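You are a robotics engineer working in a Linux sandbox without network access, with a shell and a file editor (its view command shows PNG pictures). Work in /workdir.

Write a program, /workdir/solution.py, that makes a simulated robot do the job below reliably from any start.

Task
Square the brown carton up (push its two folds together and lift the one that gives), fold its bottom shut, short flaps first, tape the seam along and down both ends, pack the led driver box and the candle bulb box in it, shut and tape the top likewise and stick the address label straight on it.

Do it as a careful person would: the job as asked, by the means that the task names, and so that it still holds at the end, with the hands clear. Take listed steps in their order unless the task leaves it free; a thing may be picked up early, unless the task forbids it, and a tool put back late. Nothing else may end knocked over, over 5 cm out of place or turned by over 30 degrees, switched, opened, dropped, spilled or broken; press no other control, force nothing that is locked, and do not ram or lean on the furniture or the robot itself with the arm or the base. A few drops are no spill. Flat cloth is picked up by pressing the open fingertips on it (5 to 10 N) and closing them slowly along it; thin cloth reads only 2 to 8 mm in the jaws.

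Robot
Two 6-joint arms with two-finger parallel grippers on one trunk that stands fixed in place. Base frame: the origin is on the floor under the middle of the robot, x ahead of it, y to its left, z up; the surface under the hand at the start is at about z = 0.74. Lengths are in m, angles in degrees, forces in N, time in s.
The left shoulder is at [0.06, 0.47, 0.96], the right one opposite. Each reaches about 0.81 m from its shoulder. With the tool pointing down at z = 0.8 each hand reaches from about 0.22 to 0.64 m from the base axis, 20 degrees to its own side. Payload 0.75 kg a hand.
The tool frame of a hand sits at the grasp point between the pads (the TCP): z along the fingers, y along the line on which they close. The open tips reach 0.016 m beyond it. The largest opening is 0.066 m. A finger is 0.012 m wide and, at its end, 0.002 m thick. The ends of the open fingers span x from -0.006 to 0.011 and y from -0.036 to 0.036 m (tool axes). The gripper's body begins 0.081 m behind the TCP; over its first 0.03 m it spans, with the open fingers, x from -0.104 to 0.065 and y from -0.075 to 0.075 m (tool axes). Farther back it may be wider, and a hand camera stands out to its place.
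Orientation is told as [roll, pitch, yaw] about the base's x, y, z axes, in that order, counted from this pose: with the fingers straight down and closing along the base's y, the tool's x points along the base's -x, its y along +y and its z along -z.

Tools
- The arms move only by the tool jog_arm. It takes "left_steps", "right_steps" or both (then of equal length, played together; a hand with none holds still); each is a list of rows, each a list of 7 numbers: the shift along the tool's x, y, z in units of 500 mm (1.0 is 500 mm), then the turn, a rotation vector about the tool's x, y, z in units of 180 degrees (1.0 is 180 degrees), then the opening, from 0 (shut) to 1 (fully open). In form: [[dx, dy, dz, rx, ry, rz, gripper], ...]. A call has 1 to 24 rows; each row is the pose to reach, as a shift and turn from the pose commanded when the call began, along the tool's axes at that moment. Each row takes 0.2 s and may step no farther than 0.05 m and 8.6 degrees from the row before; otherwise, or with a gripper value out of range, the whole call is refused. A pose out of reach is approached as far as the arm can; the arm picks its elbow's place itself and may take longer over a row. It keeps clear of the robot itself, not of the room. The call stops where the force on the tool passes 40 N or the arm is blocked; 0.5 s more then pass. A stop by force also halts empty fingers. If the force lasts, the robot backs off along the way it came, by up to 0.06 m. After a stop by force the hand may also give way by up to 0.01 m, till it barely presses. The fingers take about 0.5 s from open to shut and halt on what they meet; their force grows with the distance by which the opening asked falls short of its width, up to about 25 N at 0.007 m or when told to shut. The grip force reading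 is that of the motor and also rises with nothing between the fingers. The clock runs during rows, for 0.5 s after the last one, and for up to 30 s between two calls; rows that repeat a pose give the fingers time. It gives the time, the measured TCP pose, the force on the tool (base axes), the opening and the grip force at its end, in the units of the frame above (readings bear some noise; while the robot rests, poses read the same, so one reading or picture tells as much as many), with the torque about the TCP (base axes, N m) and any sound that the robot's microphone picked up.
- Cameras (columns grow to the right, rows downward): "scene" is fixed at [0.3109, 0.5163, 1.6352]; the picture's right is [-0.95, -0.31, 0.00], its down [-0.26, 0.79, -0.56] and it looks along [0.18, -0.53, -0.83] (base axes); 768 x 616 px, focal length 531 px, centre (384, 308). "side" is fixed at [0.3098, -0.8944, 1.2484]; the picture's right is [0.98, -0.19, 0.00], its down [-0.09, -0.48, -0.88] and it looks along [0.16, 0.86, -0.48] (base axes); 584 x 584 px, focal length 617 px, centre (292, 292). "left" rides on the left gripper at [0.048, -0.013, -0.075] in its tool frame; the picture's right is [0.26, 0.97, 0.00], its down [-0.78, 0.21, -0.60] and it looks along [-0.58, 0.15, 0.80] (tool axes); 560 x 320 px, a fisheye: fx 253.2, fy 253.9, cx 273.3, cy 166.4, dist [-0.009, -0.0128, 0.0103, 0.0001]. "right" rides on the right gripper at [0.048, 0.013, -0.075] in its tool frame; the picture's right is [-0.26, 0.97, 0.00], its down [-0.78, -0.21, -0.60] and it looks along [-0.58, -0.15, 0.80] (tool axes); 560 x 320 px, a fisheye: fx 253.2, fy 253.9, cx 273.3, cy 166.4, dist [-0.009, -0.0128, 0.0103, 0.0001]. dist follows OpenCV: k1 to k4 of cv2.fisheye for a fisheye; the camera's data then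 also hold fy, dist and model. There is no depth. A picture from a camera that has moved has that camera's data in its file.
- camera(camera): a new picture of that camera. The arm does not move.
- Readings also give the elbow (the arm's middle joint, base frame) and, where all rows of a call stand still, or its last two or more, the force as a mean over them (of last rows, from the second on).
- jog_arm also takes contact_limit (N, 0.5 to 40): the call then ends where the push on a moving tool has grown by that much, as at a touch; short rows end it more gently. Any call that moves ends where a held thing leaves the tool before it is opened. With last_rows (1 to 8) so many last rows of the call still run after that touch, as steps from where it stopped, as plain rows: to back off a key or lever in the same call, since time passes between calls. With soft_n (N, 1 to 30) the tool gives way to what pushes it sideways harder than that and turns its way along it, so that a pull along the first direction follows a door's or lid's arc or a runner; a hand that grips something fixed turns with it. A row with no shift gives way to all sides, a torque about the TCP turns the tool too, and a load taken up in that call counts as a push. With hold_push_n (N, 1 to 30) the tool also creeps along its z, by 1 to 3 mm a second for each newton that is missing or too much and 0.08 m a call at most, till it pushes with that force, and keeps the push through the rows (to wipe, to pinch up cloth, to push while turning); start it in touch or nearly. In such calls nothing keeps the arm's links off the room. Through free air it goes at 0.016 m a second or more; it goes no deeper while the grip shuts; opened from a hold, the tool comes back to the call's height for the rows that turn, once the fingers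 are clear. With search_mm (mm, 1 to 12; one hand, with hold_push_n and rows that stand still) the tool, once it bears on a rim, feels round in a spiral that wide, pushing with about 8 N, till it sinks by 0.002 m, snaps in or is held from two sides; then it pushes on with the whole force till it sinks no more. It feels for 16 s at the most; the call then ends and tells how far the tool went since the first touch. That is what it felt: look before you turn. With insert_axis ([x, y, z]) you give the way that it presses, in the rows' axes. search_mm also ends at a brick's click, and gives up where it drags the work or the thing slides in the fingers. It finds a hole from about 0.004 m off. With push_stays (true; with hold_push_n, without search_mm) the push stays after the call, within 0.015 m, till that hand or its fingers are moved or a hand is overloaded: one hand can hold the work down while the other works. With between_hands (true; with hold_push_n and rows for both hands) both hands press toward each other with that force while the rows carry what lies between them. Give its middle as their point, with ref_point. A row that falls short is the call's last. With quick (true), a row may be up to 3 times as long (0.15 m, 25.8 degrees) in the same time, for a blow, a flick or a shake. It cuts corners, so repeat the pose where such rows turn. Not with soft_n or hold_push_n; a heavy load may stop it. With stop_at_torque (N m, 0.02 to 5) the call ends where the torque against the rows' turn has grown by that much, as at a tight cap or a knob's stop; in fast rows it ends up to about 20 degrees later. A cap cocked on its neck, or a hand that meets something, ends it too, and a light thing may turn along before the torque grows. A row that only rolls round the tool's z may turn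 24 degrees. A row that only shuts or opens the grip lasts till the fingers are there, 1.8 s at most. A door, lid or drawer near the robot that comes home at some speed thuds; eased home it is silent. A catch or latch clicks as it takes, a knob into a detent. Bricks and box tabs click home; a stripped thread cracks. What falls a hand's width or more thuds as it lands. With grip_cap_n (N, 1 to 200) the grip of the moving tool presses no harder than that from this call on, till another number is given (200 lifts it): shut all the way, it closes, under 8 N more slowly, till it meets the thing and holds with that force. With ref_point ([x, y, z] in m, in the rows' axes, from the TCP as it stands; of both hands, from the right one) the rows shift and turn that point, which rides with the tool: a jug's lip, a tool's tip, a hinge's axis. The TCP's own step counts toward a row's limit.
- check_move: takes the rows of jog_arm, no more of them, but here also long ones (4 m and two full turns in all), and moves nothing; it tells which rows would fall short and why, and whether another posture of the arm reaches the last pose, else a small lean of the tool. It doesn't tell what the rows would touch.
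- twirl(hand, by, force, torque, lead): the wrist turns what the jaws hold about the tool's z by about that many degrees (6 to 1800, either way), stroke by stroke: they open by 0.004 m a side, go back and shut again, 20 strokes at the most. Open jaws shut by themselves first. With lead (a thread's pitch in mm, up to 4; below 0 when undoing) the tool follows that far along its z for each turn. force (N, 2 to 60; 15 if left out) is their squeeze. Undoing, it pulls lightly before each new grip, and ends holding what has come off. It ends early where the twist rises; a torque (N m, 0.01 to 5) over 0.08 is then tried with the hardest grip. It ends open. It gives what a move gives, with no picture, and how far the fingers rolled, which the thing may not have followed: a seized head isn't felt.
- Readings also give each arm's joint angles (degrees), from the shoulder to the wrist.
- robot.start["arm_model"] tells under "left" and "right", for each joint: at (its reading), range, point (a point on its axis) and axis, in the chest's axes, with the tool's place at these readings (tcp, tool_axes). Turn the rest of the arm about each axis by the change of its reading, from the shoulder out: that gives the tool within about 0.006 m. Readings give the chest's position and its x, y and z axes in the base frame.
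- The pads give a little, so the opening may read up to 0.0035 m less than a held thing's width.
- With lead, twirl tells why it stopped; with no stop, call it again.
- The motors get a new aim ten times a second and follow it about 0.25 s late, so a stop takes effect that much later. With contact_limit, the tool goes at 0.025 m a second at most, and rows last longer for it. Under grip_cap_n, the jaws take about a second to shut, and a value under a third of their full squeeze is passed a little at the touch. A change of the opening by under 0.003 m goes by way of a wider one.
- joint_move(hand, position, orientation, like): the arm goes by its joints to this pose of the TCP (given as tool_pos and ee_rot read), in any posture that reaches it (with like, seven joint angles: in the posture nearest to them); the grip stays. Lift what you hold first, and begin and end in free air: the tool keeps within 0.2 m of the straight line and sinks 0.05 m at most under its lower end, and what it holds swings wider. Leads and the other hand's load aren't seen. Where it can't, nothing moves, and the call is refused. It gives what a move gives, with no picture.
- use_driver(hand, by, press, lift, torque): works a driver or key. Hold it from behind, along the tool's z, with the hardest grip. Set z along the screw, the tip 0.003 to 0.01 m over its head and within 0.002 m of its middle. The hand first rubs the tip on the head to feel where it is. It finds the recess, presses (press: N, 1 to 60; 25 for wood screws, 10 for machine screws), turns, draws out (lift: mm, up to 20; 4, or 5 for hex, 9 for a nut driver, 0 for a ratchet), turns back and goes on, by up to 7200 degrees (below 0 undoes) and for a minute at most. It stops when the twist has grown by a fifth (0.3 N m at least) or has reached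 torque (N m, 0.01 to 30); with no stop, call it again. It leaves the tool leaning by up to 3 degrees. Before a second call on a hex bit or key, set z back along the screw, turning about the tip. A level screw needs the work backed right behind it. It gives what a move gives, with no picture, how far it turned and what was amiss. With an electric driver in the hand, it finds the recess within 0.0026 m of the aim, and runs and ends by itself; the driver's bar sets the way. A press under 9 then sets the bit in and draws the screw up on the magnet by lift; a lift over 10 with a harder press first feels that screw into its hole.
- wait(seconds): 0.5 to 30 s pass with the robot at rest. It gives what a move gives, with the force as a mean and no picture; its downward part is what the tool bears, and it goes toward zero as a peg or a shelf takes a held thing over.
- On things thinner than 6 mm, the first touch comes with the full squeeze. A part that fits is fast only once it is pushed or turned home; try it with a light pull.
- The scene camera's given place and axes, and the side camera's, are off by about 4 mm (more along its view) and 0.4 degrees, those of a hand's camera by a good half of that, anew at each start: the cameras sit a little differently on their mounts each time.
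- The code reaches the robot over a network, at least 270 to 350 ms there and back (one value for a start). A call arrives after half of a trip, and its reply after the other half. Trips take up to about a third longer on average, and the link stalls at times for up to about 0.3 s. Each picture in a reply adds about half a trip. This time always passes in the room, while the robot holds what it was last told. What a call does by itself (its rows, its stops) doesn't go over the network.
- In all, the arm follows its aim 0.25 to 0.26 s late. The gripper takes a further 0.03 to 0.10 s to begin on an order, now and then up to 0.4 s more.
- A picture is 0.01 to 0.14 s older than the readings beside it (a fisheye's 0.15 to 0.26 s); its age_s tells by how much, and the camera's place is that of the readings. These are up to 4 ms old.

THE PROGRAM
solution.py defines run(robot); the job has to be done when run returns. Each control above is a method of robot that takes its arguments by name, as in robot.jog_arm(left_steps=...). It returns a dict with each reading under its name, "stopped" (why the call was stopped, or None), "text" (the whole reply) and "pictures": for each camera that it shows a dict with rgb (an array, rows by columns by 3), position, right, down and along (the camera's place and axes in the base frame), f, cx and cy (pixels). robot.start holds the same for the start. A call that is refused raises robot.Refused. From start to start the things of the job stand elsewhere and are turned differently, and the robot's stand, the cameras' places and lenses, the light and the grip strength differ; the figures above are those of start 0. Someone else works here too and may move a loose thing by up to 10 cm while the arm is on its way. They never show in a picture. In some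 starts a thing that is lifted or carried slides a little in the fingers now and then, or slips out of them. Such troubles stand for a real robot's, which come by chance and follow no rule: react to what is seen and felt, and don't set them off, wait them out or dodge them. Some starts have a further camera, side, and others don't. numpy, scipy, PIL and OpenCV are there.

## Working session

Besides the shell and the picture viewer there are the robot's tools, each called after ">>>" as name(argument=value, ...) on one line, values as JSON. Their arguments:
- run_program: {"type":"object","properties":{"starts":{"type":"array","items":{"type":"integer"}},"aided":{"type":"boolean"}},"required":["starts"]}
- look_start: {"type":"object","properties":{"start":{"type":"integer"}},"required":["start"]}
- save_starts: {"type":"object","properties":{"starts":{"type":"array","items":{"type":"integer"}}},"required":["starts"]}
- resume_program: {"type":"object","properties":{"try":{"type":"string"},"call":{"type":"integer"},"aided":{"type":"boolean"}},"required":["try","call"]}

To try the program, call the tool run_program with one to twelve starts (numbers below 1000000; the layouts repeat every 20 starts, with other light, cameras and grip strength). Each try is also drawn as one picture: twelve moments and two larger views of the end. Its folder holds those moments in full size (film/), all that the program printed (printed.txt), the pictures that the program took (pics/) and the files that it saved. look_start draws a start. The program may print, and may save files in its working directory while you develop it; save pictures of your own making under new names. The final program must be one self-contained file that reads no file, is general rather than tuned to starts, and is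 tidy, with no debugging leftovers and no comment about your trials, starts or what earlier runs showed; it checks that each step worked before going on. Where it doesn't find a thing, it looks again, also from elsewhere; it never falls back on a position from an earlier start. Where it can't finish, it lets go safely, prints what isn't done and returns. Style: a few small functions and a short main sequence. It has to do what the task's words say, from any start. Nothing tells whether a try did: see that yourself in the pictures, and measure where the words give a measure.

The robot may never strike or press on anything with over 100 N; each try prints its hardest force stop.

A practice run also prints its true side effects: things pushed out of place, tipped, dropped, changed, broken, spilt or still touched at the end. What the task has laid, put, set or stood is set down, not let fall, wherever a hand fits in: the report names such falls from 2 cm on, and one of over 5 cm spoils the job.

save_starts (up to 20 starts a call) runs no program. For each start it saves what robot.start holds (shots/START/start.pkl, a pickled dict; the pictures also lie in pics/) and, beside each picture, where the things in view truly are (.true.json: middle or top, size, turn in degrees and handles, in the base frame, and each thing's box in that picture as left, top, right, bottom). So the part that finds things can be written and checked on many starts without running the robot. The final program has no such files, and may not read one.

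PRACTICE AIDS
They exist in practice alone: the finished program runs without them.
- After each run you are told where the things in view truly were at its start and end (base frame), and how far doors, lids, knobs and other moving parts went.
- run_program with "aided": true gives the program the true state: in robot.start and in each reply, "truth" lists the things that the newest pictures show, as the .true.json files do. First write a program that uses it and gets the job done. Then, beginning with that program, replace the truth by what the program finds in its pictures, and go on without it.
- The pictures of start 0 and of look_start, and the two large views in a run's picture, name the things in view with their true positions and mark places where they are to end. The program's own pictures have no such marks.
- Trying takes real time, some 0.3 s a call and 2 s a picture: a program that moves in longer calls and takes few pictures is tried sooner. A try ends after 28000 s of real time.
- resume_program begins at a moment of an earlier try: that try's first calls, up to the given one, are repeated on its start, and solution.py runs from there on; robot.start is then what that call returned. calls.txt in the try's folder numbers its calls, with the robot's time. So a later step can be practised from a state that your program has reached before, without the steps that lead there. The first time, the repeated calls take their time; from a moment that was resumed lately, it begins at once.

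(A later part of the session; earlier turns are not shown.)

```bash
cd /workdir && cat src/a_core.py
```

```text
"""Squares up a flat carton, tapes its bottom, packs two boxes, tapes its top and labels it.

Lengths are in m, angles in degrees, forces in N. A hand's place is the point between its
fingertips; its axes are the columns of a matrix, z along the fingers and y across the jaws.
"""
from collections import namedtuple
from contextlib import suppress
from functools import partial
from itertools import product

import cv2
import numpy as np
from scipy.linalg import block_diag
from scipy.ndimage import gaussian_filter, gaussian_filter1d, map_coordinates, maximum_filter
from scipy.spatial.transform import Rotation

X, Y, Z = np.eye(3)
NONE = np.zeros(3)
TABLE = 0.74


class Trouble(Exception):
    """A step did not work out."""


class Stalled(Trouble):
    """An arm could not follow its rows."""


def expect(condition, otherwise):
    if not condition:
        raise Trouble(otherwise)


# ---------------------------------------------------------------- geometry

def vec(*values):
    return np.array(values, float)


def norm(v):
    return float(np.linalg.norm(v))


def unit(v):
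    return v / norm(v)


def sin(deg):
    return np.sin(np.radians(deg))


def cos(deg):
    return np.cos(np.radians(deg))


def wrap(deg, period=360):
    return (deg + period / 2) % period - period / 2


def heading(deg):
    return vec(cos(deg), sin(deg), 0)


def yaw_of(v):
    return np.degrees(np.arctan2(v[1], v[0]))


def left_of(v):
    return vec(-v[1], v[0], 0)


def at_height(p, z):
    return vec(p[0], p[1], z)


def rot(axis, deg=1.0):
    """Rotation about a unit axis, or by a rotation vector in degrees."""
    return cv2.Rodrigues(np.radians(axis * deg))[0]


def turn_between(a, b):
    """Rotation vector, in degrees, that takes axes a to axes b."""
    return Rotation.from_matrix(b @ a.T).as_rotvec(degrees=True)


def frame(z, y):
    z = unit(z)
    y = unit(y - z * (y @ z))
    return np.c_[np.cross(y, z), y, z]


def lean(toward, deg, y):
    """Hand axes with the fingers pointing down, tipped by deg toward a level direction."""
    return frame(toward * sin(deg) - Z * cos(deg), y)


def facing(toward, pitch):
    """Hand axes with the camera up and the fingers pitched below a level direction."""
    return lean(toward, 90 - pitch, -left_of(toward))


# ---------------------------------------------------------------- arms

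UPPER_ARM, FOREARM, HAND, TIP = vec(0.05955, 0, 0.3), 0.3, 0.2157, 0.016
FLANGE = np.array([[0, 0, 1], [0, 1, 0], [-1, 0, 0]], float)
DOWN = np.diag([-1.0, 1, -1])
LOW, HIGH = vec(-175, -104, 2, -175, -105, -175), vec(175, 70, 178, 175, 126, 175)
STIFFNESS = vec(80, 200, 200, 44, 54, 13.6)
REACH = 0.575

# Where a hand is to go; a field left out stays as it was. force is what the hand is to exert.
Aim = namedtuple("Aim", "tip axes grip force", defaults=(None,) * 4)


class Arm:
    """One arm: its kinematics, its calibration and what it was last told."""

    def __init__(self, name, reply):
        self.name = name
        self.side = 1 if name == "left" else -1
        self.shoulder = vec(0.06, 0.47 * self.side, 0.96)
        self.errors = np.zeros(12)    # of the six joint readings and of the camera's mount
        self.contact = NONE           # where it pushes, in hand axes from the tip
        self.load = NONE, 0.0         # where a carried weight acts, and how much it is
        self.grip = 1.0
        self.read(reply)
        self.restart()

    def read(self, reply):
        angles = Rotation.from_euler("xyz", reply[self.name + "_ee_rot"], degrees=True)
        axes = angles.as_matrix() @ DOWN
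        self.reading = vec(*reply[self.name + "_tool_pos"]) + TIP * axes[:, 2], axes
        self.joints = np.delete(vec(*reply[self.name + "_joint angles"]), 2)
        self.width = reply[self.name + "_grip_width"]

    def restart(self):
        """Takes the pose that the arm has now as the one that it was told."""
        self.sent, self.planned = self.reading, self.joints + self.errors[:6]
        self.trend, self.force, self.adrift = np.zeros(6), NONE, True

    def measured(self):
        return self.forward(self.joints + self.errors[:6])

    def aim(self):
        return Aim(*self.forward(self.planned), self.grip, self.force)

    def forward(self, q):
        axes = rot(Z, -self.side * q[0]) @ rot(Y, q[1])
        elbow = self.shoulder + axes @ UPPER_ARM
        axes = axes @ rot(Y, q[2] - 90)
        wrist = elbow + FOREARM * axes[:, 0]
        axes = axes @ rot(X, -self.side * q[3]) @ rot(Y, q[4]) @ rot(X, -self.side * q[5])
        return wrist + HAND * axes[:, 0], axes @ FLANGE

    def error_stiffness(self):
        """How unlikely each error is: the hand may be read some degrees off, but its tip only by millimetres."""
        q = vec(0, 45, 100, 0, 45, 0)
        shifts = np.array([self.forward(q + e[:6])[0] - self.forward(q)[0] for e in np.eye(12)]) / 0.002
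        return shifts @ shifts.T + np.diag(vec(1, 0.4, 0.5, 2.5, 1.5, 3, 2, 2, 3, 0.25, 0.25, 0.25) ** -2)

    def stretch(self, tip, axes):
        return norm(tip - HAND * axes[:, 2] - self.shoulder)

    def postures(self, tip, axes):
        """The joint angles for a pose, with the wrist bent either way."""
        wrist = tip - HAND * axes[:, 2] - self.shoulder
        a, d, out = norm(UPPER_ARM), norm(wrist), norm(wrist[:2])
        if d > a + FOREARM - 0.004:
            raise Trouble(f"the {self.name} hand cannot reach there")
        upper = np.arctan2(wrist[2], out) + np.arccos((a * a + d * d - FOREARM ** 2) / (2 * a * d))
        fore = np.degrees(np.arctan2(wrist[2] - a * np.sin(upper), out - a * np.cos(upper)))
        q1 = np.degrees(np.arctan2(UPPER_ARM[2], UPPER_ARM[0]) - upper)
        rest = (rot(Z, yaw_of(wrist)) @ rot(Y, -fore)).T @ axes @ FLANGE.T
        q3, q4, q5 = Rotation.from_matrix(rest).as_euler("XYX", degrees=True)
        q = vec(yaw_of(wrist), q1, 90 - fore - q1, q3, q4, q5) * [-self.side, 1, 1, -self.side, 1, -self.side]
        return q, wrap(q * [1, 1, 1, 1, -1, 1] + [0, 0, 0, 180, 0, 180])

    def inverse(self, tip, axes, near):
        options = [near + wrap(q - near) for q in self.postures(tip, axes)]
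        return min(options, key=lambda q: np.abs(q - near).sum())

    def posture_for(self, aims):
        """Joint angles for the first aim from which the arm can go on through all the others."""
        def cost(first):
            track = [first]
            for aim in complete(self.aim(), aims):
                track.append(self.inverse(aim.tip, aim.axes, track[-1]))
            margin = min((np.array(track) - LOW).min(), (HIGH - np.array(track)).min())
            return 100 * max(12 - margin, 0) + 0.3 * np.abs(first - self.planned).sum() + 100 * (first[4] < -10)
        return min(self.postures(*aims[0][:2]), key=cost)

    def joint_track(self, goal, grip, n):
        """Steps by the joints to a goal, on which the hand does not dip."""
        track, heights = [], (self.aim().tip[2], self.forward(goal)[0][2])
        shares = np.arange(1, n + 1) / n
        bent = np.abs(np.interp(shares, (0, 1), (self.planned[4], goal[4]))) > 16
        rolls = np.cumsum(bent + 1e-3) / np.sum(bent + 1e-3)    # a straight wrist must not roll
        for t, roll in zip(shares, rolls):
            q = self.planned + vec(t, t, t, roll, t, roll) * (goal - self.planned)
            tip, axes = self.forward(q)
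            dip = np.interp(t, (0, 1), heights) - tip[2]
            if dip > 0 and self.stretch(tip + dip * Z, axes) < 0.6:
                q[:3] = self.postures(tip + dip * Z, axes)[0][:3]
            track.append((q, self.grip if grip is None else grip, NONE))
        return track

    def deflection(self, q, point, force):
        """How far the soft joints give way when a point of the hand exerts a force."""
        def work(q):
            tip, axes = self.forward(q)
            return force @ (tip + axes @ point)
        if not force.any():
            return np.zeros(6)
        torque = [(work(q + 0.01 * e) - work(q)) / np.radians(0.01) for e in np.eye(6)]
        return np.degrees(torque / STIFFNESS)

    def motor_pose(self, q, force):
        """The pose to ask for so that the arm gets to q despite sag, friction and the force."""
        self.trend = np.clip(self.trend + (q - self.planned) / 0.15, -1, 1)
        self.planned, self.force = q, force
        upper, fore = norm(UPPER_ARM) * cos(78.8 - q[1]), FOREARM * cos(q[1] + q[2] - 90)
        sag = vec(0, 0.25 + 3.4 * upper + 0.9 * fore, 0.48, 0, -0.06, 0)
        friction = vec(0.17, 0.25 + 1.4 * upper + fore, 0.58, 0.25, 0.3, 0.24)
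        give = self.deflection(q, self.contact, force) + self.deflection(q, self.load[0], self.load[1] * Z)
        return self.forward(q - self.errors[:6] - sag + friction * self.trend + give)


def complete(start, aims):
    """The aims with the fields that they leave out filled in."""
    filled = [start]
    for aim in aims:
        filled.append(Aim(*[old if new is None else new for old, new in zip(filled[-1], aim)]))
    return filled[1:]


def blend(a, b, t):
    """The pose a share t of the way from pose a to pose b."""
    return a[0] + t * (b[0] - a[0]), rot(turn_between(a[1], b[1]), t) @ a[1]


def rows_needed(a, b, step, turn):
    return max(norm(b[0] - a[0]) / step, norm(turn_between(a[1], b[1])) / turn)


class Rig:
    """The robot, and what has been learnt about it and its table."""

    def __init__(self, robot):
        self.robot = robot
        self.left, self.right = Arm("left", robot.start), Arm("right", robot.start)
        self.arms = self.left, self.right
        self.edge = None              # x of the table's front edge
        self.places = {}              # where each thing was last seen
        self.hold = None              # how the tape gun sits in the jaws
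        self.home = None              # where the tape gun belongs, while it is away
        self.put_back = None          # lays what the right hand carries where it came from
        self.heard = ""

    def call(self, name, **arguments):
        try:
            reply = getattr(self.robot, name)(**arguments)
        except self.robot.Refused as refusal:
            raise Trouble(f"{name} was refused: {refusal}")
        for arm in self.arms:
            if arm.name + "_ee_rot" in reply:
                arm.read(reply)
        self.heard += "".join(line for line in reply["text"].split("\n") if line.startswith("heard"))
        return reply

    def send(self, rows, **options):
        """Sends rows, each {arm: (tip, axes, grip)}, as shifts and turns from the last pose."""
        steps = {}
        for arm in rows[0]:
            start, base = arm.sent
            steps[arm.name + "_steps"] = [
                [*(base.T @ (tip - start - TIP * (axes - base)[:, 2]) / 0.5).tolist(),
                 *(base.T @ turn_between(base, axes) / 180).tolist(), float(grip)]
                for tip, axes, grip in (row[arm] for row in rows)]
        reply = self.call("jog_arm", **steps, **options)
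        trouble = reply["stopped"] and Trouble(reply["stopped"])
        for arm, (tip, axes, grip) in rows[-1].items():
            short = f"{arm.name} hand out of reach" in reply["text"]
            arm.sent, arm.grip, arm.adrift = (tip, axes), grip, arm.adrift or short
            if short and norm(arm.reading[0] - tip) > 0.04:
                trouble = trouble or Stalled(f"the {arm.name} hand fell short")
        if trouble:
            for arm in rows[0]:
                arm.restart()
            raise trouble

    def play(self, tracks, **options):
        """Plays {arm: [(joint angles, grip, force), ...]}, the arms in step."""
        rows, last = [], {arm: arm.sent for arm in tracks}
        for points in zip(*tracks.values()):
            poses = {arm: arm.motor_pose(q, force) for arm, (q, _, force) in zip(tracks, points)}
            n = 1 + int(max(rows_needed(last[arm], poses[arm], 0.046, 8.3) for arm in tracks))
            rows += [{arm: (*blend(last[arm], poses[arm], (i + 1) / n), point[1])
                      for arm, point in zip(tracks, points)} for i in range(n)]
            last = poses
        for i in range(0, len(rows), 24):
            self.send(rows[i:i + 24], **options)

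    def move(self, paths, step=0.03, turn=6, hold=0, **options):
        """Moves the hands of {arm: [aims]} on straight lines, in step."""
        tracks = {arm: [(arm.planned, arm.grip, arm.force)] for arm in paths}
        paths = {arm: [arm.aim()] + complete(arm.aim(), aims) for arm, aims in paths.items()}
        for legs in zip(*[zip(aims, aims[1:]) for aims in paths.values()]):
            n = 1 + int(max(max(rows_needed(a, b, step, turn), norm(b.force - a.force) / 2.5) for a, b in legs))
            for (arm, (a, b)), t in product(zip(paths, legs), np.arange(1, n + 1) / n):
                q = arm.inverse(*blend(a, b, t), tracks[arm][-1][0])
                if (q < LOW - 1).any() or (q > HIGH + 1).any():
                    raise Trouble(f"the {arm.name} arm cannot take that pose")
                tracks[arm].append((q, b.grip, a.force + t * (b.force - a.force)))
        self.play({arm: track[1:] + track[-1:] * hold for arm, track in tracks.items()}, **options)

    def go(self, arm, *aims, **options):
        self.move({arm: aims}, **options)

    def both(self, *pairs, **options):
        """Moves both hands through pairs of aims, the left one first."""
        self.move(dict(zip(self.arms, zip(*pairs))), **options)

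    def shift(self, arms, by, **options):
        """Moves a hand, or several, by a vector and takes their push off."""
        arms = [arms] if isinstance(arms, Arm) else arms
        self.move({arm: [within_reach(arm, Aim(arm.aim().tip + by, arm.aim().axes, force=NONE))]
                   for arm in arms}, **options)

    def swing(self, paths):
        """Goes through free air to the first aim of each {arm: [aims]}, in a posture fit for the rest."""
        goals = {arm: arm.posture_for(aims) for arm, aims in paths.items()}
        n = 1 + int(max(np.max(np.abs(q - arm.planned) / [4, 4, 4, 7, 6, 8]) for arm, q in goals.items()))
        with suppress(Stalled):
            self.play({arm: arm.joint_track(goals[arm], aims[0].grip, n) for arm, aims in paths.items()})
        for arm, goal in goals.items():
            if arm.adrift or np.abs(arm.joints + arm.errors[:6] - goal).max() > 3:
                self.anchor(arm, goal)

    def anchor(self, arm, goal):
        """Brings an arm that has strayed to its posture, if the robot finds a way."""
        tip, axes = arm.motor_pose(goal, NONE)
        angles = Rotation.from_matrix(axes @ DOWN).as_euler("xyz", degrees=True)
        with suppress(Trouble):
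            self.call("joint_move", hand=arm.name, position=(tip - TIP * axes[:, 2]).tolist(),
                      orientation=angles.tolist(), like=np.insert(goal, 2, 0).tolist())
            arm.sent, arm.adrift = (tip, axes), False
        if norm(arm.reading[0] - tip) > 0.04:
            arm.restart()
            raise Trouble(f"the {arm.name} hand does not get to its place")

    def approach(self, arm, *aims, then=(), **options):
        """Swings to the first aim and moves through the others; then will follow later."""
        self.swing({arm: (*aims, *then)})
        self.go(arm, *aims[1:], **options)

    def approach_both(self, *pairs, then=()):
        self.swing(dict(zip(self.arms, zip(*pairs, *then))))
        self.both(*pairs[1:])


def raised(aim, height):
    return aim._replace(tip=aim.tip + height * Z, force=NONE)


def raised_pair(pair, height):
    return [raised(aim, height) for aim in pair]


def within_reach(arm, aim):
    """The aim, with the fingers tipped outward as far as the arm needs to reach it."""
    away = unit(at_height(aim.tip - arm.shoulder, 0))
    for deg in range(0, 60, 2):
        axes = rot(-left_of(away), deg) @ aim.axes
        if arm.stretch(aim.tip, axes) < REACH:
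            break
    return aim._replace(axes=axes)


def reach_down(arm, points, y):
    """Hand axes that point as nearly down as the arm can at all the points."""
    far = max(points, key=lambda p: norm(p - arm.shoulder))
    return within_reach(arm, Aim(far, frame(-Z, y))).axes
```

```bash
cd /workdir && cat src/b1_vision.py src/b2_things.py src/b3_look.py
```

```text
# ---------------------------------------------------------------- pictures

TABLE_COLOUR = vec(130, 158, 164)
COLOURS = {
    "table": lambda h, s, v: (h > 160) & (h < 204) & (s > 0.09) & (s < 0.45) & (v > 0.15),
    "card": lambda h, s, v: (h > 10) & (h < 62) & (s > 0.1) & (v > 0.12) & ((h < 42) | (s < 0.33)),
    "lit card": lambda h, s, v: (h > 10) & (h < 62) & (s > 0.08) & (v > 0.45) & ((h < 42) | (s < 0.33)),
    "orange": lambda h, s, v: (h > 12) & (h < 45) & (s > 0.5) & (v > 0.15),
    "yellow": lambda h, s, v: (h > 42) & (h < 75) & (s > np.where(v > 0.7, 0.17, 0.3)) & (v > 0.25),
    "blue": lambda h, s, v: (h > 204) & (h < 238) & (s > np.where(v > 0.6, 0.17, 0.36)) & (v > 0.22),
    "white": lambda h, s, v: (s < np.where((h > 120) & (h < 204), 0.08, 0.17)) & (v > 0.65),
    "grey": lambda h, s, v: (h > 204) & (h < 320) & (s < 0.36) & (v < 0.6),
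}
GLOSSY = "yellow", "blue"
# What the open fingers hide in the left hand's picture, in pixels; the right hand's is its mirror image.
FINGERS = np.array([[(209, 88), (0, 92), (0, 320), (132, 320)], [(347, 126), (560, 212), (560, 320), (372, 320)]])
# Spreads points evenly round a face with four corners.
AROUND = np.array([np.interp(np.arange(0, 4, 0.1), range(5), np.r_[row, row[0]]) for row in np.eye(4)]).T
GRID = np.moveaxis(np.mgrid[0.15:0.9:0.01, -0.7:0.6:0.01, :1], 0, 3)[:, :, 0]


class Picture:
    """A picture from a hand's camera, with its colour cast taken out."""

    def __init__(self, arm, data):
        self.arm, self.joints = arm, arm.joints
        self.focal, self.middle, self.dist = vec(data["f"], data["fy"]), vec(data["cx"], data["cy"]), data["dist"]
        tip, axes = arm.forward(arm.joints)
        self.mount = axes.T @ (data["position"] - tip), axes.T @ np.c_[data["right"], data["down"], data["along"]]
        rgb = cv2.GaussianBlur(np.float32(data["rgb"]), (0, 0), 0.8)
        r, g, b = np.moveaxis(rgb, 2, 0)
        table = rgb[(r < 0.93 * g) & (b > 0.9 * g) & (b < 1.16 * g) & (g > 70)]
        gain = TABLE_COLOUR / np.median(table, 0) if len(table) > 2000 else np.ones(3)
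        self.rgb = np.float32(np.minimum(rgb * gain / gain.min(), 255))
        self.hsv = np.moveaxis(cv2.cvtColor(self.rgb / 255, cv2.COLOR_RGB2HSV), 2, 0)
        self.free = np.ones(r.shape, np.float32)
        cv2.fillPoly(self.free, np.int32((FINGERS - (280, 0)) * (arm.side, 1) + (280, 0)), 0)
        self.maps = {}

    def project(self, points):
        errors = self.arm.errors
        tip, axes = self.arm.forward(self.joints + errors[:6])
        seen = (points - tip - axes @ (self.mount[0] + errors[6:9] / 1000)) @ (axes @ rot(errors[9:]) @ self.mount[1])
        off = np.linalg.norm(seen[..., :2], axis=-1, keepdims=True) + 1e-9
        angle = np.arctan2(off, seen[..., 2:])
        stretch = np.polyval([*self.dist[::-1], 1], np.minimum(angle ** 2, 2))
        return self.middle - 0.5 + self.focal * seen[..., :2] / off * angle * stretch

    def evidence(self, colour):
        """A map that is 1 on the colour, -1 on the bare table, and in between where it may be hidden."""
        if colour not in self.maps:
            kinds = [COLOURS[name](*self.hsv) for name in (colour, "white", "table", "grey")]
            glare = 0.6 if colour in GLOSSY else 0
            self.maps[colour] = np.float32(np.select(kinds, [1, glare, -1, -0.4]) * self.free)
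        return self.maps[colour]

    def cover(self, faces, rim=0):
        """A map that is 1 where the faces would show and -1 in a rim round them."""
        mask = np.zeros_like(self.free)
        outlines = np.int32(4 * self.project(AROUND[::2] @ faces))
        if rim:
            cv2.polylines(mask, outlines, True, -1, 2 * rim, shift=2)
        for outline in outlines:
            cv2.fillPoly(mask, [outline], 1, shift=2)
        return mask

    def outline(self, colour, faces, reach):
        """Looks for the faces' outline: which of their points lie on it, and its place and normal there."""
        pixels = self.project(AROUND @ faces)
        step = (np.roll(pixels, -1, 1) - pixels).reshape(-1, 2)
        length = np.linalg.norm(step, axis=1)
        pixels, normal = pixels.reshape(-1, 2), step[:, ::-1] * (1, -1) / (length[:, None] + 1e-9)
        mask = cv2.morphologyEx(self.cover(faces), cv2.MORPH_CLOSE, np.ones((7, 7), np.uint8))
        outward = np.round(sample(mask, pixels - 2.5 * normal) - sample(mask, pixels + 2.5 * normal))
        stride = np.ceil(4 / (length + 0.1))
        nth = np.arange(len(pixels)) % 10
        index = np.flatnonzero((outward != 0) & (nth > 0) & (nth % stride == stride // 2))
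        normal = normal[index] * outward[index, None]
        offsets = np.arange(-reach - 3, reach + 3.1, 0.5)
        lines = pixels[index, None] + offsets[:, None] * normal[:, None]
        change = np.linalg.norm([gaussian_filter1d(sample(self.rgb[..., c], lines), 1.2, order=1) for c in range(3)],
                                axis=0)[:, 6:-6]
        evidence, free = sample(self.evidence(colour), lines), sample(self.free, lines) > 0.99
        fall = np.maximum(evidence[:, :-12] - evidence[:, 12:], 0) * free[:, :-12] * free[:, 12:]
        best = np.argmax(change * fall * (1 - 0.5 * (offsets[6:-6] / reach) ** 2), axis=1)
        peak = change ** 2 * (np.abs(np.arange(change.shape[1]) - best[:, None]) <= 3)
        place = peak @ offsets[6:-6] / (peak.sum(1) + 1e-9)
        visible = free[:, len(offsets) // 2]
        place[(change * fall)[np.arange(len(index)), best] < 2.5] = np.nan
        return index[visible], (pixels[index] + place[:, None] * normal)[visible], normal[visible]


def sample(image, pixels):
    return map_coordinates(image, [pixels[..., 1], pixels[..., 0]], order=1)


# ---------------------------------------------------------------- fitting shapes to pictures

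def on_table(pose):
    """The origin and the axes of a shape from its x and y in mm and its yaw."""
    return vec(*pose[:2] / 1000, TABLE), rot(Z, pose[2])


# A pose is three numbers that place reads, and the shape's own angles, which are expected within spread
# of the values given. parts takes those and gives {colour: faces}. A search begins at each of the starts.
Shape = namedtuple("Shape", "name parts angles spread starts place",
                   defaults=((), (), np.arange(0, 360, 24)[:, None], on_table))


def placed(shape, pose):
    origin, axes = shape.place(pose)
    return {colour: origin + faces @ axes.T for colour, faces in shape.parts(*pose[3:]).items()}


def match(pictures, shape, pose):
    """How well the shape covers its colours, with the table round it."""
    return sum(np.vdot(picture.cover(faces, 4), picture.evidence(colour))
               for colour, faces in placed(shape, pose).items() for picture in pictures)


def coloured(pictures, shape, pose):
    """Whether the shape shows its colours: 1 if it does, less if they are scant."""
    seen = np.concatenate([picture.evidence(colour)[picture.cover(faces) * picture.free > 0]
                           for colour, faces in placed(shape, pose).items() for picture in pictures])
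    return np.clip(min(5 * np.sum(seen == 1), 1.8 * np.sum(seen)) / max(len(seen), 300), 0, 1)


def climb(pictures, shape, pose, sizes):
    """Shifts the pose in steps of those sizes for as long as it matches better."""
    best = match(pictures, shape, pose)
    steps = block_diag(2 * rot(Z, pose[2])[:2, :2].T, np.diag([1, *np.ones(len(shape.angles)) * 0.6]))[:4]
    start = pose
    for size, step in product(sizes, (*steps, *-steps)):
        while np.abs(pose + size * step - start)[2:].max() < 25:
            score = match(pictures, shape, pose + size * step)
            if score <= best:
                break
            best, pose = score, pose + size * step
    return best, pose


def search(pictures, shape):
    """The likeliest rough poses of the shape, wherever it is on the table."""
    colour, faces = next(iter(shape.parts(*shape.angles).items()))
    grid = GRID + (TABLE + faces[..., 2].mean()) * Z
    votes = sum(sample(picture.evidence(colour), picture.project(grid)) for picture in pictures)
    size = 60 * faces[..., :2].reshape(-1, 2).std(0).mean()
    votes = gaussian_filter(votes, size) - 0.7 * gaussian_filter(votes, 2.5 * size)
    peaks = votes == maximum_filter(votes, 7)
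    for spot in grid[peaks][np.argsort(-votes[peaks])[:3]]:
        found = []
        for start in shape.starts:
            shift = spot - placed(shape, vec(0, 0, *start))[colour].mean((0, 1))
            found.append(climb(pictures, shape, vec(*1000 * shift[:2], *start), (10, 6)))
        for _, pose in sorted(found, key=lambda entry: -entry[0])[:4]:
            yield climb(pictures, shape, pose, (6, 3, 3, 1.5))[1]


def refine(pictures, shape, pose, arms=(), reaches=(10, 6, 4, 3)):
    """Fits the pose, and the errors of those arms, to outlines; also tells how well it fits, 0 to 1."""
    def misses(values):
        for arm, errors in zip(arms, values[len(pose):].reshape(-1, 12)):
            arm.errors = errors
        parts = placed(shape, values[:len(pose)])
        return np.concatenate([np.sum((picture.project((AROUND @ parts[colour]).reshape(-1, 3)[index]) - found)
                                      * normal, axis=1) for picture, colour, index, found, normal in outlines])

    values = np.concatenate([pose, *[arm.errors for arm in arms]])
    expected = np.concatenate([pose[:3], shape.angles, np.zeros(12 * len(arms))])
    stiffness = block_diag(np.diag(vec(30, 30, 15, *shape.spread) ** -2), *[arm.error_stiffness() for arm in arms])
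    for reach in reaches:
        outlines = [(picture, colour, *picture.outline(colour, faces, reach))
                    for colour, faces in placed(shape, values[:len(pose)]).items() for picture in pictures]
        miss = misses(values)
        seen = ~np.isnan(miss)
        slopes = np.array([(misses(values + 0.01 * e) - miss)[seen] / 0.01 for e in np.eye(len(values))]).T
        step = np.zeros(len(values))
        for _ in range(8):
            weights = 0.15 / (1 + ((miss[seen] + slopes @ step) / (0.3 * reach)) ** 2)
            step = np.linalg.solve(slopes.T * weights @ slopes + stiffness,
                                   stiffness @ (expected - values) - slopes.T * weights @ miss[seen])
        values = values + step
    miss, pose = misses(values), values[:len(pose)]
    return pose, np.sum(np.abs(miss) < 2) / max(len(miss), 25) * coloured(pictures, shape, pose)


def recognise(pictures, shape):
    """The pose of the shape in the pictures, and how well it fits there."""
    fits = [refine(pictures, shape, pose) for pose in search(pictures, shape)]
    return max(fits, key=lambda fit: fit[1] ** 2 * match(pictures, shape, fit[0]))


# ---------------------------------------------------------------- the things of the job

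Thing = namedtuple("Thing", "centre u")
Tube = namedtuple("Tube", "centre u angle")
Carton = namedtuple("Carton", "centre u flaps pictures")
# The height of the standing carton's rim, and how far its upper short and long flaps may be folded in.
INVERTED, UPRIGHT = TABLE + 0.1715, TABLE + 0.1035
FLAPS = SPREAD, OPEN, SHORTS_AJAR, SHORTS_IN, HALF_SHUT, SHUT = (0, -35), (0, 0), (50, 0), (100, 0), (95, 48), (90, 90)


def panel(a, b, across):
    return [a, b, b + across, a + across]


def prism(outline, low, high):
    """The sides and the top of an upright block or cylinder."""
    n = len(outline)
    ring = [vec(*corner, high) for corner in outline] * 2
    return np.array([panel(ring[i], ring[i + 1], (low - high) * Z) for i in range(n)]
                    + [ring[i:i + 2] + ring[i + n // 2:i + n // 2 + 2] for i in range(n // 2 if n > 4 else 1)])


def block(x, y, length, width, low, high):
    return prism(vec(x, y) + np.array([(1, 1), (-1, 1), (-1, -1), (1, -1)]) * (length / 2, width / 2), low, high)


def disc(x, y, radius, low, high):
    return prism([vec(x, y) + radius * heading(deg)[:2] for deg in range(0, 360, 30)], low, high)


def flat_parts():
    faces = [panel(vec(-0.171, -0.05, 0.007), vec(-0.029, -0.05, 0.012), 0.1 * Y),
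             panel(vec(-0.029, -0.05, 0.0125), vec(0.171, -0.05, 0.0125), 0.1 * Y)]
    for s in (1, -1):
        faces += [panel(vec(-0.167, s * 0.048, 0.007), vec(-0.029, s * 0.048, 0.012), s * 0.0705 * Y),
                  panel(vec(-0.029, s * 0.048, 0.0125), vec(0.168, s * 0.048, 0.0125), s * 0.0732 * Y)]
    return {"lit card": np.array(faces)}


def tube_parts(angle):
    up = 0.143 * vec(cos(angle), 0, sin(angle))
    ring = [corner + vec(0, -0.1205, 0.002) for corner in panel(-0.102 * X, 0.102 * X, up)] * 2
    return {"card": np.array([panel(ring[i], ring[i + 1], 0.241 * Y) for i in range(4)])}


def carton_parts(height, skew, *flaps):
    """The walls, and the near and far short flaps and the right and left long ones, folded in so far."""
    across, top = heading(90 + skew), (height - TABLE) * Z
    faces = [panel(-0.1 * X - 0.07 * across, 0.1 * X - 0.07 * across, 0.14 * across)] if height < INVERTED else []
    for angle, (out, along) in zip(flaps, ((-X, across), (X, across), (-across, X), (across, X))):
        reach, half, lower = (0.1037, 0.0725, 0.0037) if along is across else (0.0737, 0.1025, 0)
        a, b = top + reach * out - half * along, top + reach * out + half * along
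        flap = 0.072 * (Z * cos(angle) - out * sin(angle))
        faces += [panel(a, b, -top), panel(a + 0.005 * along - lower * Z, b - 0.005 * along - lower * Z, flap)]
    return {"card": np.array(faces)}


def carton_shape(height, shorts, longs):
    """The standing carton, its short and its long flaps folded in by about so much."""
    angles = 0, shorts, shorts, longs, longs
    return Shape("carton", partial(carton_parts, height), angles, (4, 10, 10, 15, 15),
                 [(yaw, *angles) for yaw in range(-115, 46, 20)])


def fixed(name, **parts):
    return Shape(name, lambda: parts)


FLAT = Shape("carton", flat_parts)
TUBE = Shape("carton", tube_parts, (60,), (40,), list(product((-105, -90, -75), (5, 30, 55, 80, 105))))
BOXES = [fixed("led driver box", blue=block(0, 0, 0.135, 0.05, 0, 0.04)),
         fixed("candle bulb box", yellow=block(0, 0, 0.135, 0.05, 0, 0.04))]
GUN = fixed("tape gun", orange=disc(0.038, 0.01, 0.055, 0.004, 0.054),
            blue=np.r_[block(-0.087, -0.017, 0.129, 0.02, 0.014, 0.044), disc(0.038, 0.01, 0.038, 0.054, 0.054)])
LABEL = fixed("address label", white=block(0, 0, 0.076, 0.114, 0.075, 0.075)[4:],
              grey=block(0, 0.026, 0.12, 0.118, 0, 0.075))
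STUCK_LABEL = fixed("address label", white=block(0, 0, 0.114, 0.076, 0.107, 0.107)[4:])


# ---------------------------------------------------------------- looking

# A view is the line of sight's yaw (inward) and pitch, the wrist's distance and the hand's roll.
CALIBRATION_VIEWS = (45, 48, 0.48, -70), (105, 48, 0.45, 70), (80, 68, 0.46, 130), (20, 65, 0.5, -20)
OTHER_VIEWS = (0, 0, 0, 0), (-8, -6, 0.02, 0), (-25, -12, 0.04, 0), (10, 6, 0.08, 40), (-15, -4, 0.1, -40), (0, 0, 0.02, 0)


def viewpoint(arm, target, yaw, pitch, distance, roll):
    """The aim at which the hand's camera looks at the target, the wrist that far off or as near as it gets."""
    wanted = target - distance * (heading(-arm.side * yaw) * cos(pitch) - Z * sin(pitch)) - arm.shoulder
    wrist = arm.shoulder + unit(wanted) * np.clip(norm(wanted), 0.27, 0.56)
    sight = unit(target - wrist)
    axes = rot(sight, arm.side * roll) @ frame(sight, -left_of(sight)) @ rot(Y, 8)
    posture = arm.postures(wrist + HAND * axes[:, 2], axes)[0]
    return Aim(*arm.forward(np.clip(posture, LOW + 20, HIGH - 20)), 1)


def rest(rig, *arms):
    """Takes hands out of the way."""
    rig.swing({arm: [Aim(vec(0.3, 0.45 * arm.side, 1.04), facing(-arm.side * Y, 80), 1)] for arm in arms})


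def photograph(rig, arm):
    return Picture(arm, rig.call("camera", camera=arm.name)["pictures"][arm.name])


def look(rig, arms, target, view):
    rig.swing({arm: [viewpoint(arm, target, *view)] for arm in arms})
    return [photograph(rig, arm) for arm in arms]


def spot_of(pose, height=TABLE):
    return vec(*pose[:2] / 1000, height)


def locate(rig, shape, arms, height, view, enough=0.72, variants=()):
    """Looks for a thing where it was last, then from elsewhere; gives its pose, the pictures and its shape."""
    for change in OTHER_VIEWS:
        target = at_height(rig.places[shape.name], height)
        pictures = look(rig, arms, target, np.add(view, change))
        pose, fit = recognise(pictures, shape)
        fits = [(pose, fit + 0.03 * bool(variants), shape)]
        for other in variants:
            start = climb(pictures, other, vec(*pose[:3], *other.angles), (6, 3, 1.5))[1]
            fits.append((*refine(pictures, other, start), other))
        pose, fit, seen = max(fits, key=lambda entry: entry[1])
        if fit > enough:
            rig.places[shape.name] = spot_of(pose)
            if norm(spot_of(pose, height) - target) < 0.11:
                return pose, pictures, seen
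    raise Trouble(f"the {shape.name} is not to be seen as it should be")


def confirm(rig, arm, shape, thing):
    """The thing as the hand sees it from close by, just before taking it."""
    pose, fit = refine([photograph(rig, arm)], shape, vec(*1000 * thing.centre[:2], yaw_of(thing.u)), (), (16, 12, 8, 5, 4))
    expect(fit > 0.4, f"the {shape.name} has moved")
    return Thing(spot_of(pose, thing.centre[2]), heading(pose[2]))


def slots_first(pictures, pose):
    """The flat carton's pose, turned so that the slots between its flaps lie where its model has them."""
    def contrast(yaw):
        lines = np.moveaxis(np.mgrid[-0.036:-0.022:0.001, -0.11:0.11:0.005, :1], 0, 3)[:, :, 0]
        points = spot_of(pose, TABLE + 0.012) + lines @ rot(Z, yaw).T
        pixels = [(picture, picture.project(points)) for picture in pictures]
        return sum(np.std(sample(picture.hsv[2], at), 0) @ np.min(sample(picture.evidence("card"), at) > 0, 0)
                   for picture, at in pixels)
    return vec(*pose[:2], max(pose[2], pose[2] + 180, key=contrast))


def find_flat(rig, arms):
    pose, pictures, _ = locate(rig, FLAT, arms, TABLE, (62, 54, 0.54, 0), 0.65)
    pose = refine(pictures, FLAT, slots_first(pictures, pose))[0]
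    return Thing(spot_of(pose), heading(pose[2]))


def calibrate(rig):
    """Learns the errors of both arms from pictures of the flat carton, and returns these."""
    pictures, before = [], [arm.errors for arm in rig.arms]
    for arm in rig.arms:
        pictures += [look(rig, [arm], rig.places[FLAT.name], view)[0] for view in CALIBRATION_VIEWS]
        rest(rig, arm)
    pose = refine(pictures, FLAT, recognise(pictures[3:4], FLAT)[0], rig.arms, (24, 20, 16, 12, 8, 6))[0]
    pose, fit = refine(pictures, FLAT, slots_first(pictures, pose), rig.arms, (6, 4, 3, 3))
    for arm, errors in zip(rig.arms, before):
        arm.errors = arm.errors if fit > 0.8 else errors
        arm.planned = arm.planned + (arm.errors - errors)[:6]
    expect(fit > 0.8, "the pictures of the flat carton do not agree")
    rig.places[FLAT.name] = spot_of(pose)
    return pictures


def survey(rig):
    """Calibrates the arms, and finds the table's front edge and the things on the table."""
    rest(rig, *rig.arms)
    pictures = look(rig, [rig.left], vec(0.45, 0.15, TABLE), (50, 60, 0.58, 0))
    rig.places[FLAT.name] = spot_of(recognise(pictures, FLAT)[0])
    pictures = calibrate(rig)
    pixels = [(picture, picture.project(GRID + TABLE * Z)) for picture in pictures]
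    bare = sum(sample(picture.evidence("table"), at) > 0.9 for picture, at in pixels)
    rig.edge = GRID[np.argmax(np.mean(bare > 1, 1) > 0.2), 0, 0] - 0.005
    pictures = [look(rig, [rig.right], vec(x, y, TABLE), (yaw, 58, 0.52, 0))[0]
                for x, y, yaw in ((0.4, -0.05, 60), (0.55, -0.15, 40), (0.4, -0.3, 60), (0.65, -0.45, 30))]
    for shape in (*BOXES, GUN, LABEL):
        rig.places[shape.name] = spot_of(recognise(pictures, shape)[0])


def find_tube(rig):
    """The lying carton and the angle at which its walls stand; u points to the right."""
    pose = locate(rig, TUBE, rig.arms, TABLE + 0.05, (68, 50, 0.56, 0))[0]
    return Tube(spot_of(pose), heading(pose[2]), pose[3])


def find_carton(rig, height, flaps):
    """The standing carton, its upper flaps likely to be as given; u points ahead or to the right."""
    variants = [carton_shape(height, *other) for other in FLAPS if other != flaps]
    pose, pictures, shape = locate(rig, carton_shape(height, *flaps), rig.arms, height - 0.03, (75, 50, 0.56, 0),
                                   0.76, variants)
    return Carton(spot_of(pose, height), heading(wrap(pose[2] + 35, 180) - 35), shape.angles[2:4], pictures)


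def check_flaps(rig, height, *flaps):
    expect(find_carton(rig, height, flaps[0]).flaps in flaps, "the flaps do not stand as they should")


def find_thing(rig, shape, height, view, enough=0.7):
    pose = locate(rig, shape, [rig.right], TABLE + height, view, enough)[0]
    return Thing(spot_of(pose, TABLE + height), heading(pose[2]))


def find_box(rig, shape):
    return find_thing(rig, shape, 0.02, (60, 55, 0.43, 0))


def find_gun(rig):
    return find_thing(rig, GUN, 0.029, (0, 62, 0.43, 180))


def find_label(rig):
    return find_thing(rig, LABEL, 0.075, (50, 55, 0.42, 0), 0.5)
```

```bash
cd /workdir && cat src/c_carton.py src/g_main.py
```

```text
# ---------------------------------------------------------------- squaring the carton up

def pair(pose):
    """The aims of the left and the right hand from pose(-1) and pose(1)."""
    return pose(-1), pose(1)


def drag_flat(rig, start, *goals):
    """Drags the flat carton with the left fingertips pressed on its middle."""
    points = [p + 0.009 * Z for p in (start, *goals)]
    axes = reach_down(rig.left, points, heading(70))
    rig.approach(rig.left, Aim(points[0] + 0.07 * Z, axes, 0), Aim(points[0] + 0.015 * Z))
    rig.go(rig.left, Aim(points[0], force=-5 * Z), *map(Aim, points[1:]), step=0.015, hold=1)
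    rig.shift(rig.left, 0.07 * Z)


def push_track(flat, corner, angle):
    """Contact points, push directions and centres while a push near a corner turns the flat carton."""
    track, centre, n = [], flat.centre, 1 + int(abs(angle) / 4)
    for i in range(n + 1):
        u = rot(Z, angle * i / n) @ flat.u
        push = corner * np.sign(angle) * left_of(u)
        track.append((centre + corner * 0.145 * u - 0.121 * push, push, centre))
        centre = centre + push * 0.08 * np.radians(abs(angle) / n)
    return track


def turning_plan(rig, flat, angle):
    """The corner to push and the shift that gives the flat carton and the hand room for the turn."""
    plans = []
    for corner in (1, -1):
        track = push_track(flat, corner, angle)
        shift = vec(max(0.43, rig.edge + 0.16), 0.24, TABLE) - (track[0][2] + track[-1][2]) / 2
        xs = [(point - 0.03 * push + shift)[0] for point, push, _ in track]
        extra = max(0.28 - min(xs), 0) - max(max(xs) - 0.63, 0)
        plans.append((abs(extra), corner, shift + extra * X))
    return min(plans)[1:]


def turn_flat(rig, flat, angle):
    """Turns the flat carton by about that angle with a push on its edge."""
    angle = np.clip(angle - 2 * np.sign(angle), -60, 60) / 1.1
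    corner, shift = turning_plan(rig, flat, angle)
    if norm(shift) > 0.03:
        drag_flat(rig, flat.centre, flat.centre + shift)
        return
    track = [(point - 0.010 * push + 0.004 * Z, push) for point, push, _ in push_track(flat, corner, angle)]
    axes = reach_down(rig.left, [point - 0.03 * push for point, push in track], heading(70))
    first, last = track[0][0] - 0.022 * track[0][1], track[-1][0] - 0.012 * track[-1][1]
    rig.approach(rig.left, Aim(first + 0.07 * Z, axes, 0), Aim(first))
    rig.go(rig.left, *[Aim(point) for point, _ in track], Aim(last), step=0.015)
    rig.shift(rig.left, 0.07 * Z)


def place_flat(rig):
    """Brings the flat carton between the hands, the fold that gives on the right."""
    goal = vec(np.clip(rig.edge + 0.1, 0.365, 0.41), 0.04, TABLE)
    for _ in range(24):
        flat = find_flat(rig, [rig.left])
        angle = wrap(-90 - yaw_of(flat.u))
        near = norm(flat.centre - goal) < 0.06
        if abs(angle) > (12 if near else 6):
            turn_flat(rig, flat, angle)
        elif norm(flat.centre - goal) > 0.02:
            drag_flat(rig, flat.centre, vec(goal[0], flat.centre[1], TABLE), goal)
        else:
            return
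    raise Trouble("the flat carton does not go to its place")


def chisel(tube):
    """The left hand as a stop at the fold that stays on the table."""
    return Aim(tube.centre - 0.101 * tube.u + 0.003 * Z, lean(tube.u, 42, -tube.u), 0)


def on_wall(tube, angle, along, out=0.0):
    """A point on the lying tube's right wall when that stands at the given angle."""
    up, normal = tube.u * cos(angle) + Z * sin(angle), tube.u * sin(angle) - Z * cos(angle)
    return tube.centre + 0.1 * tube.u + 0.0037 * Z + along * up + out * normal


def open_tube(rig, flat):
    """Pushes the two folds together and lifts the right one till the walls stand."""
    u, tube = flat.u, Tube(flat.centre - 0.07 * flat.u, flat.u, 0)
    ramp = lambda tilt: lean(-u, tilt, -left_of(u))
    stop, lift = chisel(tube), Aim(flat.centre + 0.173 * u + 0.006 * Z, ramp(32), 1)
    apart = stop._replace(tip=stop.tip - 0.013 * u), lift._replace(tip=lift.tip + 0.013 * u)
    rig.approach_both(raised_pair(apart, 0.1), raised_pair(apart, 0.012))
    rig.both([aim._replace(tip=aim.tip - 0.003 * Z, force=-2 * Z) for aim in apart], hold=2)
    stop = stop._replace(tip=at_height(stop.tip, rig.left.measured()[0][2] + 0.0015))
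    low = at_height(lift.tip, rig.right.measured()[0][2] - 0.002)
    squeeze = lambda force, tip, tilt=32: (stop._replace(force=force * u), Aim(tip, ramp(tilt), 1, -force * u))
    rig.both(squeeze(3, low), step=0.006, hold=1)
    rig.both(squeeze(5, low + 0.017 * Z), step=0.006, hold=1)
    rig.both(squeeze(12, low + 0.017 * Z), hold=2)
    arc = [(17, 0.141, 8, 35), (37, 0.138, 5, 40), (57, 0.134, 4, 45), (77, 0.129, 4, 50), (86, 0.129, 3, 50)]
    arc += [(70, 0.131, 0, 48), (50, 0.135, 0, 45), (30, 0.138, 0, 45)]
    rig.both(*[squeeze(force, on_wall(tube, angle, r), tilt) for angle, r, force, tilt in arc], step=0.012)
    rig.both(*[[Aim(arm.aim().tip - 0.05 * arm.side * u + up * Z, force=NONE) for arm in rig.arms] for up in (0.01, 0.15)])


def hook(tube, angle, force=NONE):
    """The right hand with one finger behind the right wall and the other over the top wall."""
    axes = lean(-tube.u, np.interp(angle, [37, 90], [60, 32]), Z - tube.u)
    return Aim(on_wall(tube, angle, 0.128, 0.007) + 0.015 * axes[:, 1], axes, 0.45, force)


def set_creases(rig, tube, most):
    """Bends the walls past square, so far that they spring back to square."""
    u, stop, start = tube.u, chisel(tube), hook(tube, tube.angle)
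    apart = stop._replace(tip=stop.tip - 0.013 * u), start._replace(tip=start.tip + 0.04 * u)
    rig.approach_both(raised_pair(apart, 0.12), raised_pair(apart, 0.012))
    rig.go(rig.left, Aim(apart[0].tip - 0.003 * Z, force=-2 * Z), hold=2)
    rig.go(rig.left, Aim(at_height(stop.tip, rig.left.measured()[0][2] + 0.0015), force=NONE), step=0.006)
    rig.go(rig.right, start, *[hook(tube, a, -3 * u) for a in np.linspace(tube.angle, 90, 6)], step=0.012)
    rig.go(rig.right, Aim(rig.right.aim().tip - 0.004 * Z, force=-3 * u - 8 * Z), hold=1)
    top = lambda a: Aim(on_wall(tube, a, 0.14) - 0.058 * u + 0.003 * Z, lean(u, 38, -u), 0,
                        -np.interp(a, [90, 130], [10, 5]) * Z)
    aside = rig.left.aim().tip - 0.04 * u
    rig.go(rig.left, Aim(aside + 0.01 * Z, force=NONE), Aim(at_height(aside, TABLE + 0.185)),
           raised(top(90), 0.035), raised(top(90), 0.008))
    rig.go(rig.left, top(90), hold=1)
    rig.go(rig.right, Aim(rig.right.aim().tip + 0.015 * Z + 0.01 * u, force=NONE),
           Aim(rig.right.aim().tip + 0.06 * Z + 0.1 * u))
    angles = np.linspace(90, most, 7)
    rig.go(rig.left, *map(top, angles), step=0.012, hold=2)
    rig.go(rig.left, *[raised(top(a), 0.004) for a in np.linspace(most, 100, 4)], step=0.015)
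    rig.shift(rig.left, 0.06 * Z)


def square_up(rig):
    """Makes a square tube of the flat carton, and returns it."""
    for _ in range(5):
        tube = find_tube(rig)
        if abs(tube.angle - 90) < 12:
            return tube
        if tube.angle > 20:
            set_creases(rig, tube, 133 if tube.angle < 60 else 140)
        else:
            open_tube(rig, find_flat(rig, rig.arms))
    raise Trouble("the carton does not stay square")


def clamp(centre, axis, half, pitch, roll=0, force=0):
    """Both hands on opposite walls; axis points to the right hand, roll turns about it."""
    return pair(lambda s: Aim(centre + s * half * axis, rot(axis, roll) @ facing(-s * axis, pitch),
                              0.75, -s * force * axis))


def check_clamp(rig, width):
    gap = norm(rig.left.measured()[0] - rig.right.measured()[0])
    expect(-0.013 < gap - width < 0.021, "the carton is not between the hands")


def work_place(rig):
    """Where the standing carton is packed, and the direction of its seam there."""
    x = np.clip(rig.edge + 0.095, 0.35, 0.405)
    return vec(x, -0.5 * (x - 0.35), TABLE), heading(-27 - 100 * (x - 0.35))


def taping_place(rig):
    place, u = work_place(rig)
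    return place - 0.025 * Y, rot(Z, 5) @ u


def stand_up(rig):
    """Squares the lying tube up and stands it on its top flaps."""
    tube = square_up(rig)
    centre = on_wall(tube, tube.angle, 0.07) - 0.1 * tube.u
    place = vec(work_place(rig)[0][0] + 0.015, 0.02, TABLE + 0.121)
    across = unit(tube.u + 0.004 * (90 - tube.angle) * Z)    # so that the squeeze rights the walls
    wide = clamp(centre, tube.u, 0.135, 35)
    carry = [clamp(at_height(centre, TABLE + 0.155), tube.u, 0.104, 15, 0, 8),
             clamp(place + 0.034 * Z, -Y, 0.104, 0, -90, 8)]
    rig.approach_both(raised_pair(wide, 0.12), wide, then=carry)
    rig.both(clamp(centre, across, 0.104, 35, 0, 8), step=0.01, hold=2)
    check_clamp(rig, 0.207)
    rig.both(*carry, step=0.02, turn=5)
    rig.both(clamp(place, -Y, 0.104, 0, -90, 8), step=0.01, hold=1)
    rig.both(clamp(place, -Y, 0.13, 0, -90), step=0.01)
    rig.both(clamp(place + 0.13 * Z, -Y, 0.18, 20, -45))


# ---------------------------------------------------------------- folding the flaps

def straddle(carton, s, inside, height, tilt, grip=1.0, force=NONE):
    """A hand across the end wall at s: its inner fingertip so far inside it and above its hinge."""
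    u = carton.u
    axes = rot(u, 8) @ lean(-s * u, tilt, -u)
    finger = carton.centre + s * (0.1 - inside) * u + (height - 0.002) * Z
    return Aim(finger - s * 0.033 * grip * axes[:, 1], axes, grip, force)


def on_short(carton, s, angle):
    """The inner finger on the short flap at s, which is folded in by that angle."""
    up, push = vec(sin(angle), cos(angle)), vec(cos(angle), -sin(angle))
    inside, height = 0.04 * up - 0.004 * push
    force = 3 * (-s * carton.u * push[0] + Z * push[1])
    return straddle(carton, s, inside, height, np.interp(angle, [0, 90], [25, 5]), force=force)


def deep(carton, s, grip=1.0, force=NONE):
    """A hand with the end wall at s midway between its fingers."""
    return straddle(carton, s, 0.033 * grip, -0.02, 0, grip, force)


def push_shorts(rig, carton, then=()):
    """Folds both short flaps in from outside and dips the inner fingers into the carton."""
    ready = pair(lambda s: straddle(carton, s, -0.04, 0.048, 25))
    rig.approach_both(raised_pair(ready, 0.07), ready, then=then)
    rig.both(*[pair(lambda s: on_short(carton, s, a)) for a in range(0, 91, 15)], step=0.012)
    rig.both(pair(lambda s: deep(carton, s, 1, 2 * s * carton.u - 3.5 * Z)), step=0.008, hold=1)


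def fold_bottom_shorts(rig):
    """Creases the short flaps against the walls and, holding it by them, turns the carton for taping."""
    carton = find_carton(rig, INVERTED, OPEN)
    place, u = taping_place(rig)
    turn = wrap(yaw_of(u) - yaw_of(carton.u))
    way = [carton._replace(centre=carton.centre + t * at_height(place - carton.centre, 0) + 0.008 * Z,
                           u=rot(Z, t * turn) @ carton.u) for t in np.linspace(0, 1, 7)]
    goal = way[-1]._replace(centre=way[-1].centre - 0.008 * Z)
    carry = [pair(lambda s: deep(c, s, 0)) for c in way + [goal]]
    push_shorts(rig, carton, carry)
    rig.both(pair(lambda s: deep(carton, s, 0)), hold=3)
    expect(all(0.002 < arm.width < 0.012 for arm in rig.arms), "the short flaps are not pinched")
    rig.both(*carry, step=0.015, turn=4, hold=1)
    rig.both(pair(lambda s: deep(goal, s)), hold=1)
    rig.both(pair(lambda s: straddle(goal, s, 0.025, 0.01, 0)), step=0.015)
    rig.shift(rig.arms, 0.085 * Z)


def on_long(carton, s, angle, out=0.007, press=1.0, radius=0.055):
    """A hand on the long flap on its side s, which is folded in by that angle."""
    inward = s * left_of(carton.u)
    up, push = inward * sin(angle) + Z * cos(angle), inward * cos(angle) - Z * sin(angle)
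    tip = carton.centre - 0.07 * inward + radius * up - out * push
    force = press * 0.0066 * (0.42 * max(angle, 0) + 5) / radius * push
    axes = facing(inward, np.interp(angle, [0, 90], [25, 40])) if s < 0 else lean(inward, 40, left_of(inward))
    return Aim(tip, axes, 0.7, force)


def fold_bottom_longs(rig):
    """Creases both long flaps at once; they spring half open again."""
    carton = find_carton(rig, INVERTED, SHORTS_IN)
    ready = pair(lambda s: on_long(carton, s, 0, 0.025, 0))
    fold = [pair(lambda s: on_long(carton, s, a)) for a in range(0, 91, 15)]
    rig.approach_both(raised_pair(ready, 0.06), ready, then=fold)
    rig.both(*fold, step=0.012, hold=1)
    rig.both(pair(lambda s: on_long(carton, s, 40, 0.015, 0)), raised_pair(ready, 0.06))


# ---------------------------------------------------------------- the job

def withdraw(rig):
    """Puts back what the right hand carries, lets go and draws both hands back."""
    for _ in range(3):
        with suppress(Trouble):
            if rig.put_back and rig.right.width > 0.01:
                lift_clear(rig)
                rig.put_back(rig)
    rig.put_back = None
    for arm in rig.arms:
        arm.contact, arm.load = NONE, (NONE, 0.0)
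        with suppress(Trouble):
            rig.go(arm, Aim(grip=max(arm.grip, 0.8), force=NONE), hold=2, grip_cap_n=200)
            rig.shift(arm, -0.04 * arm.aim().axes[:, 2] + 0.01 * Z, step=0.015)
        with suppress(Trouble):
            rig.shift(arm, max(1.06 - arm.aim().tip[2], 0) * Z)


def tried(rig, name, action, *arguments):
    """Runs an action or a check; tells whether it went well."""
    try:
        action(rig, *arguments)
        return True
    except Trouble as trouble:
        print(f"{name}: {trouble}")
        withdraw(rig)
        return False


def attempt(rig, name, step, check=None):
    """Does a step, and anew as long as its check fails; tells whether it was done."""
    for _ in range(4):
        went_well = tried(rig, name, *step)
        if tried(rig, name, *check) if check else went_well:
            return True
    return False


# The name, the action and, unless that checks its own result, the check; both with their arguments.
STEPS = [
    ("look over the table", [survey]),
    ("make room at the led driver box", [park_box, BOXES[0]]),
    ("make room at the candle bulb box", [park_box, BOXES[1]]),
    ("bring the carton between the hands", [place_flat]),
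    ("look at it closely", [calibrate]),
    ("square it up and stand it bottom up", [stand_up], [check_flaps, INVERTED, OPEN]),
    ("fold the short bottom flaps", [fold_bottom_shorts], [check_flaps, INVERTED, SHORTS_IN]),
    ("fold the long bottom flaps", [fold_bottom_longs], [check_flaps, INVERTED, HALF_SHUT, SHUT]),
    ("tape the bottom", [tape_seam, INVERTED], [check_tape, INVERTED]),
    ("turn the carton over", [turn_over], [check_flaps, UPRIGHT, OPEN, SPREAD]),
    ("spread the top flaps", [spread_longs], [check_flaps, UPRIGHT, SPREAD]),
    ("pack the led driver box", [pack_box, BOXES[0]], [check_packed, BOXES[0]]),
    ("pack the candle bulb box", [pack_box, BOXES[1]], [check_packed, BOXES[1]]),
    ("fold the top flaps", [fold_top], [check_flaps, UPRIGHT, HALF_SHUT, SHUT]),
    ("turn the carton for taping", [turn_for_taping]),
    ("tape the top", [tape_seam, UPRIGHT], [check_tape, UPRIGHT]),
    ("turn the carton toward the label", [turn_for_label]),
    ("stick the label on", [stick_label], [check_label]),
]


def run(robot):
    rig = Rig(robot)
    for i, step in enumerate(STEPS):
        if not attempt(rig, *step):
            print("Not done:", ", ".join(name for name, *_ in STEPS[i:]))
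            break
    with suppress(Trouble):
        rest(rig, *rig.arms)
```

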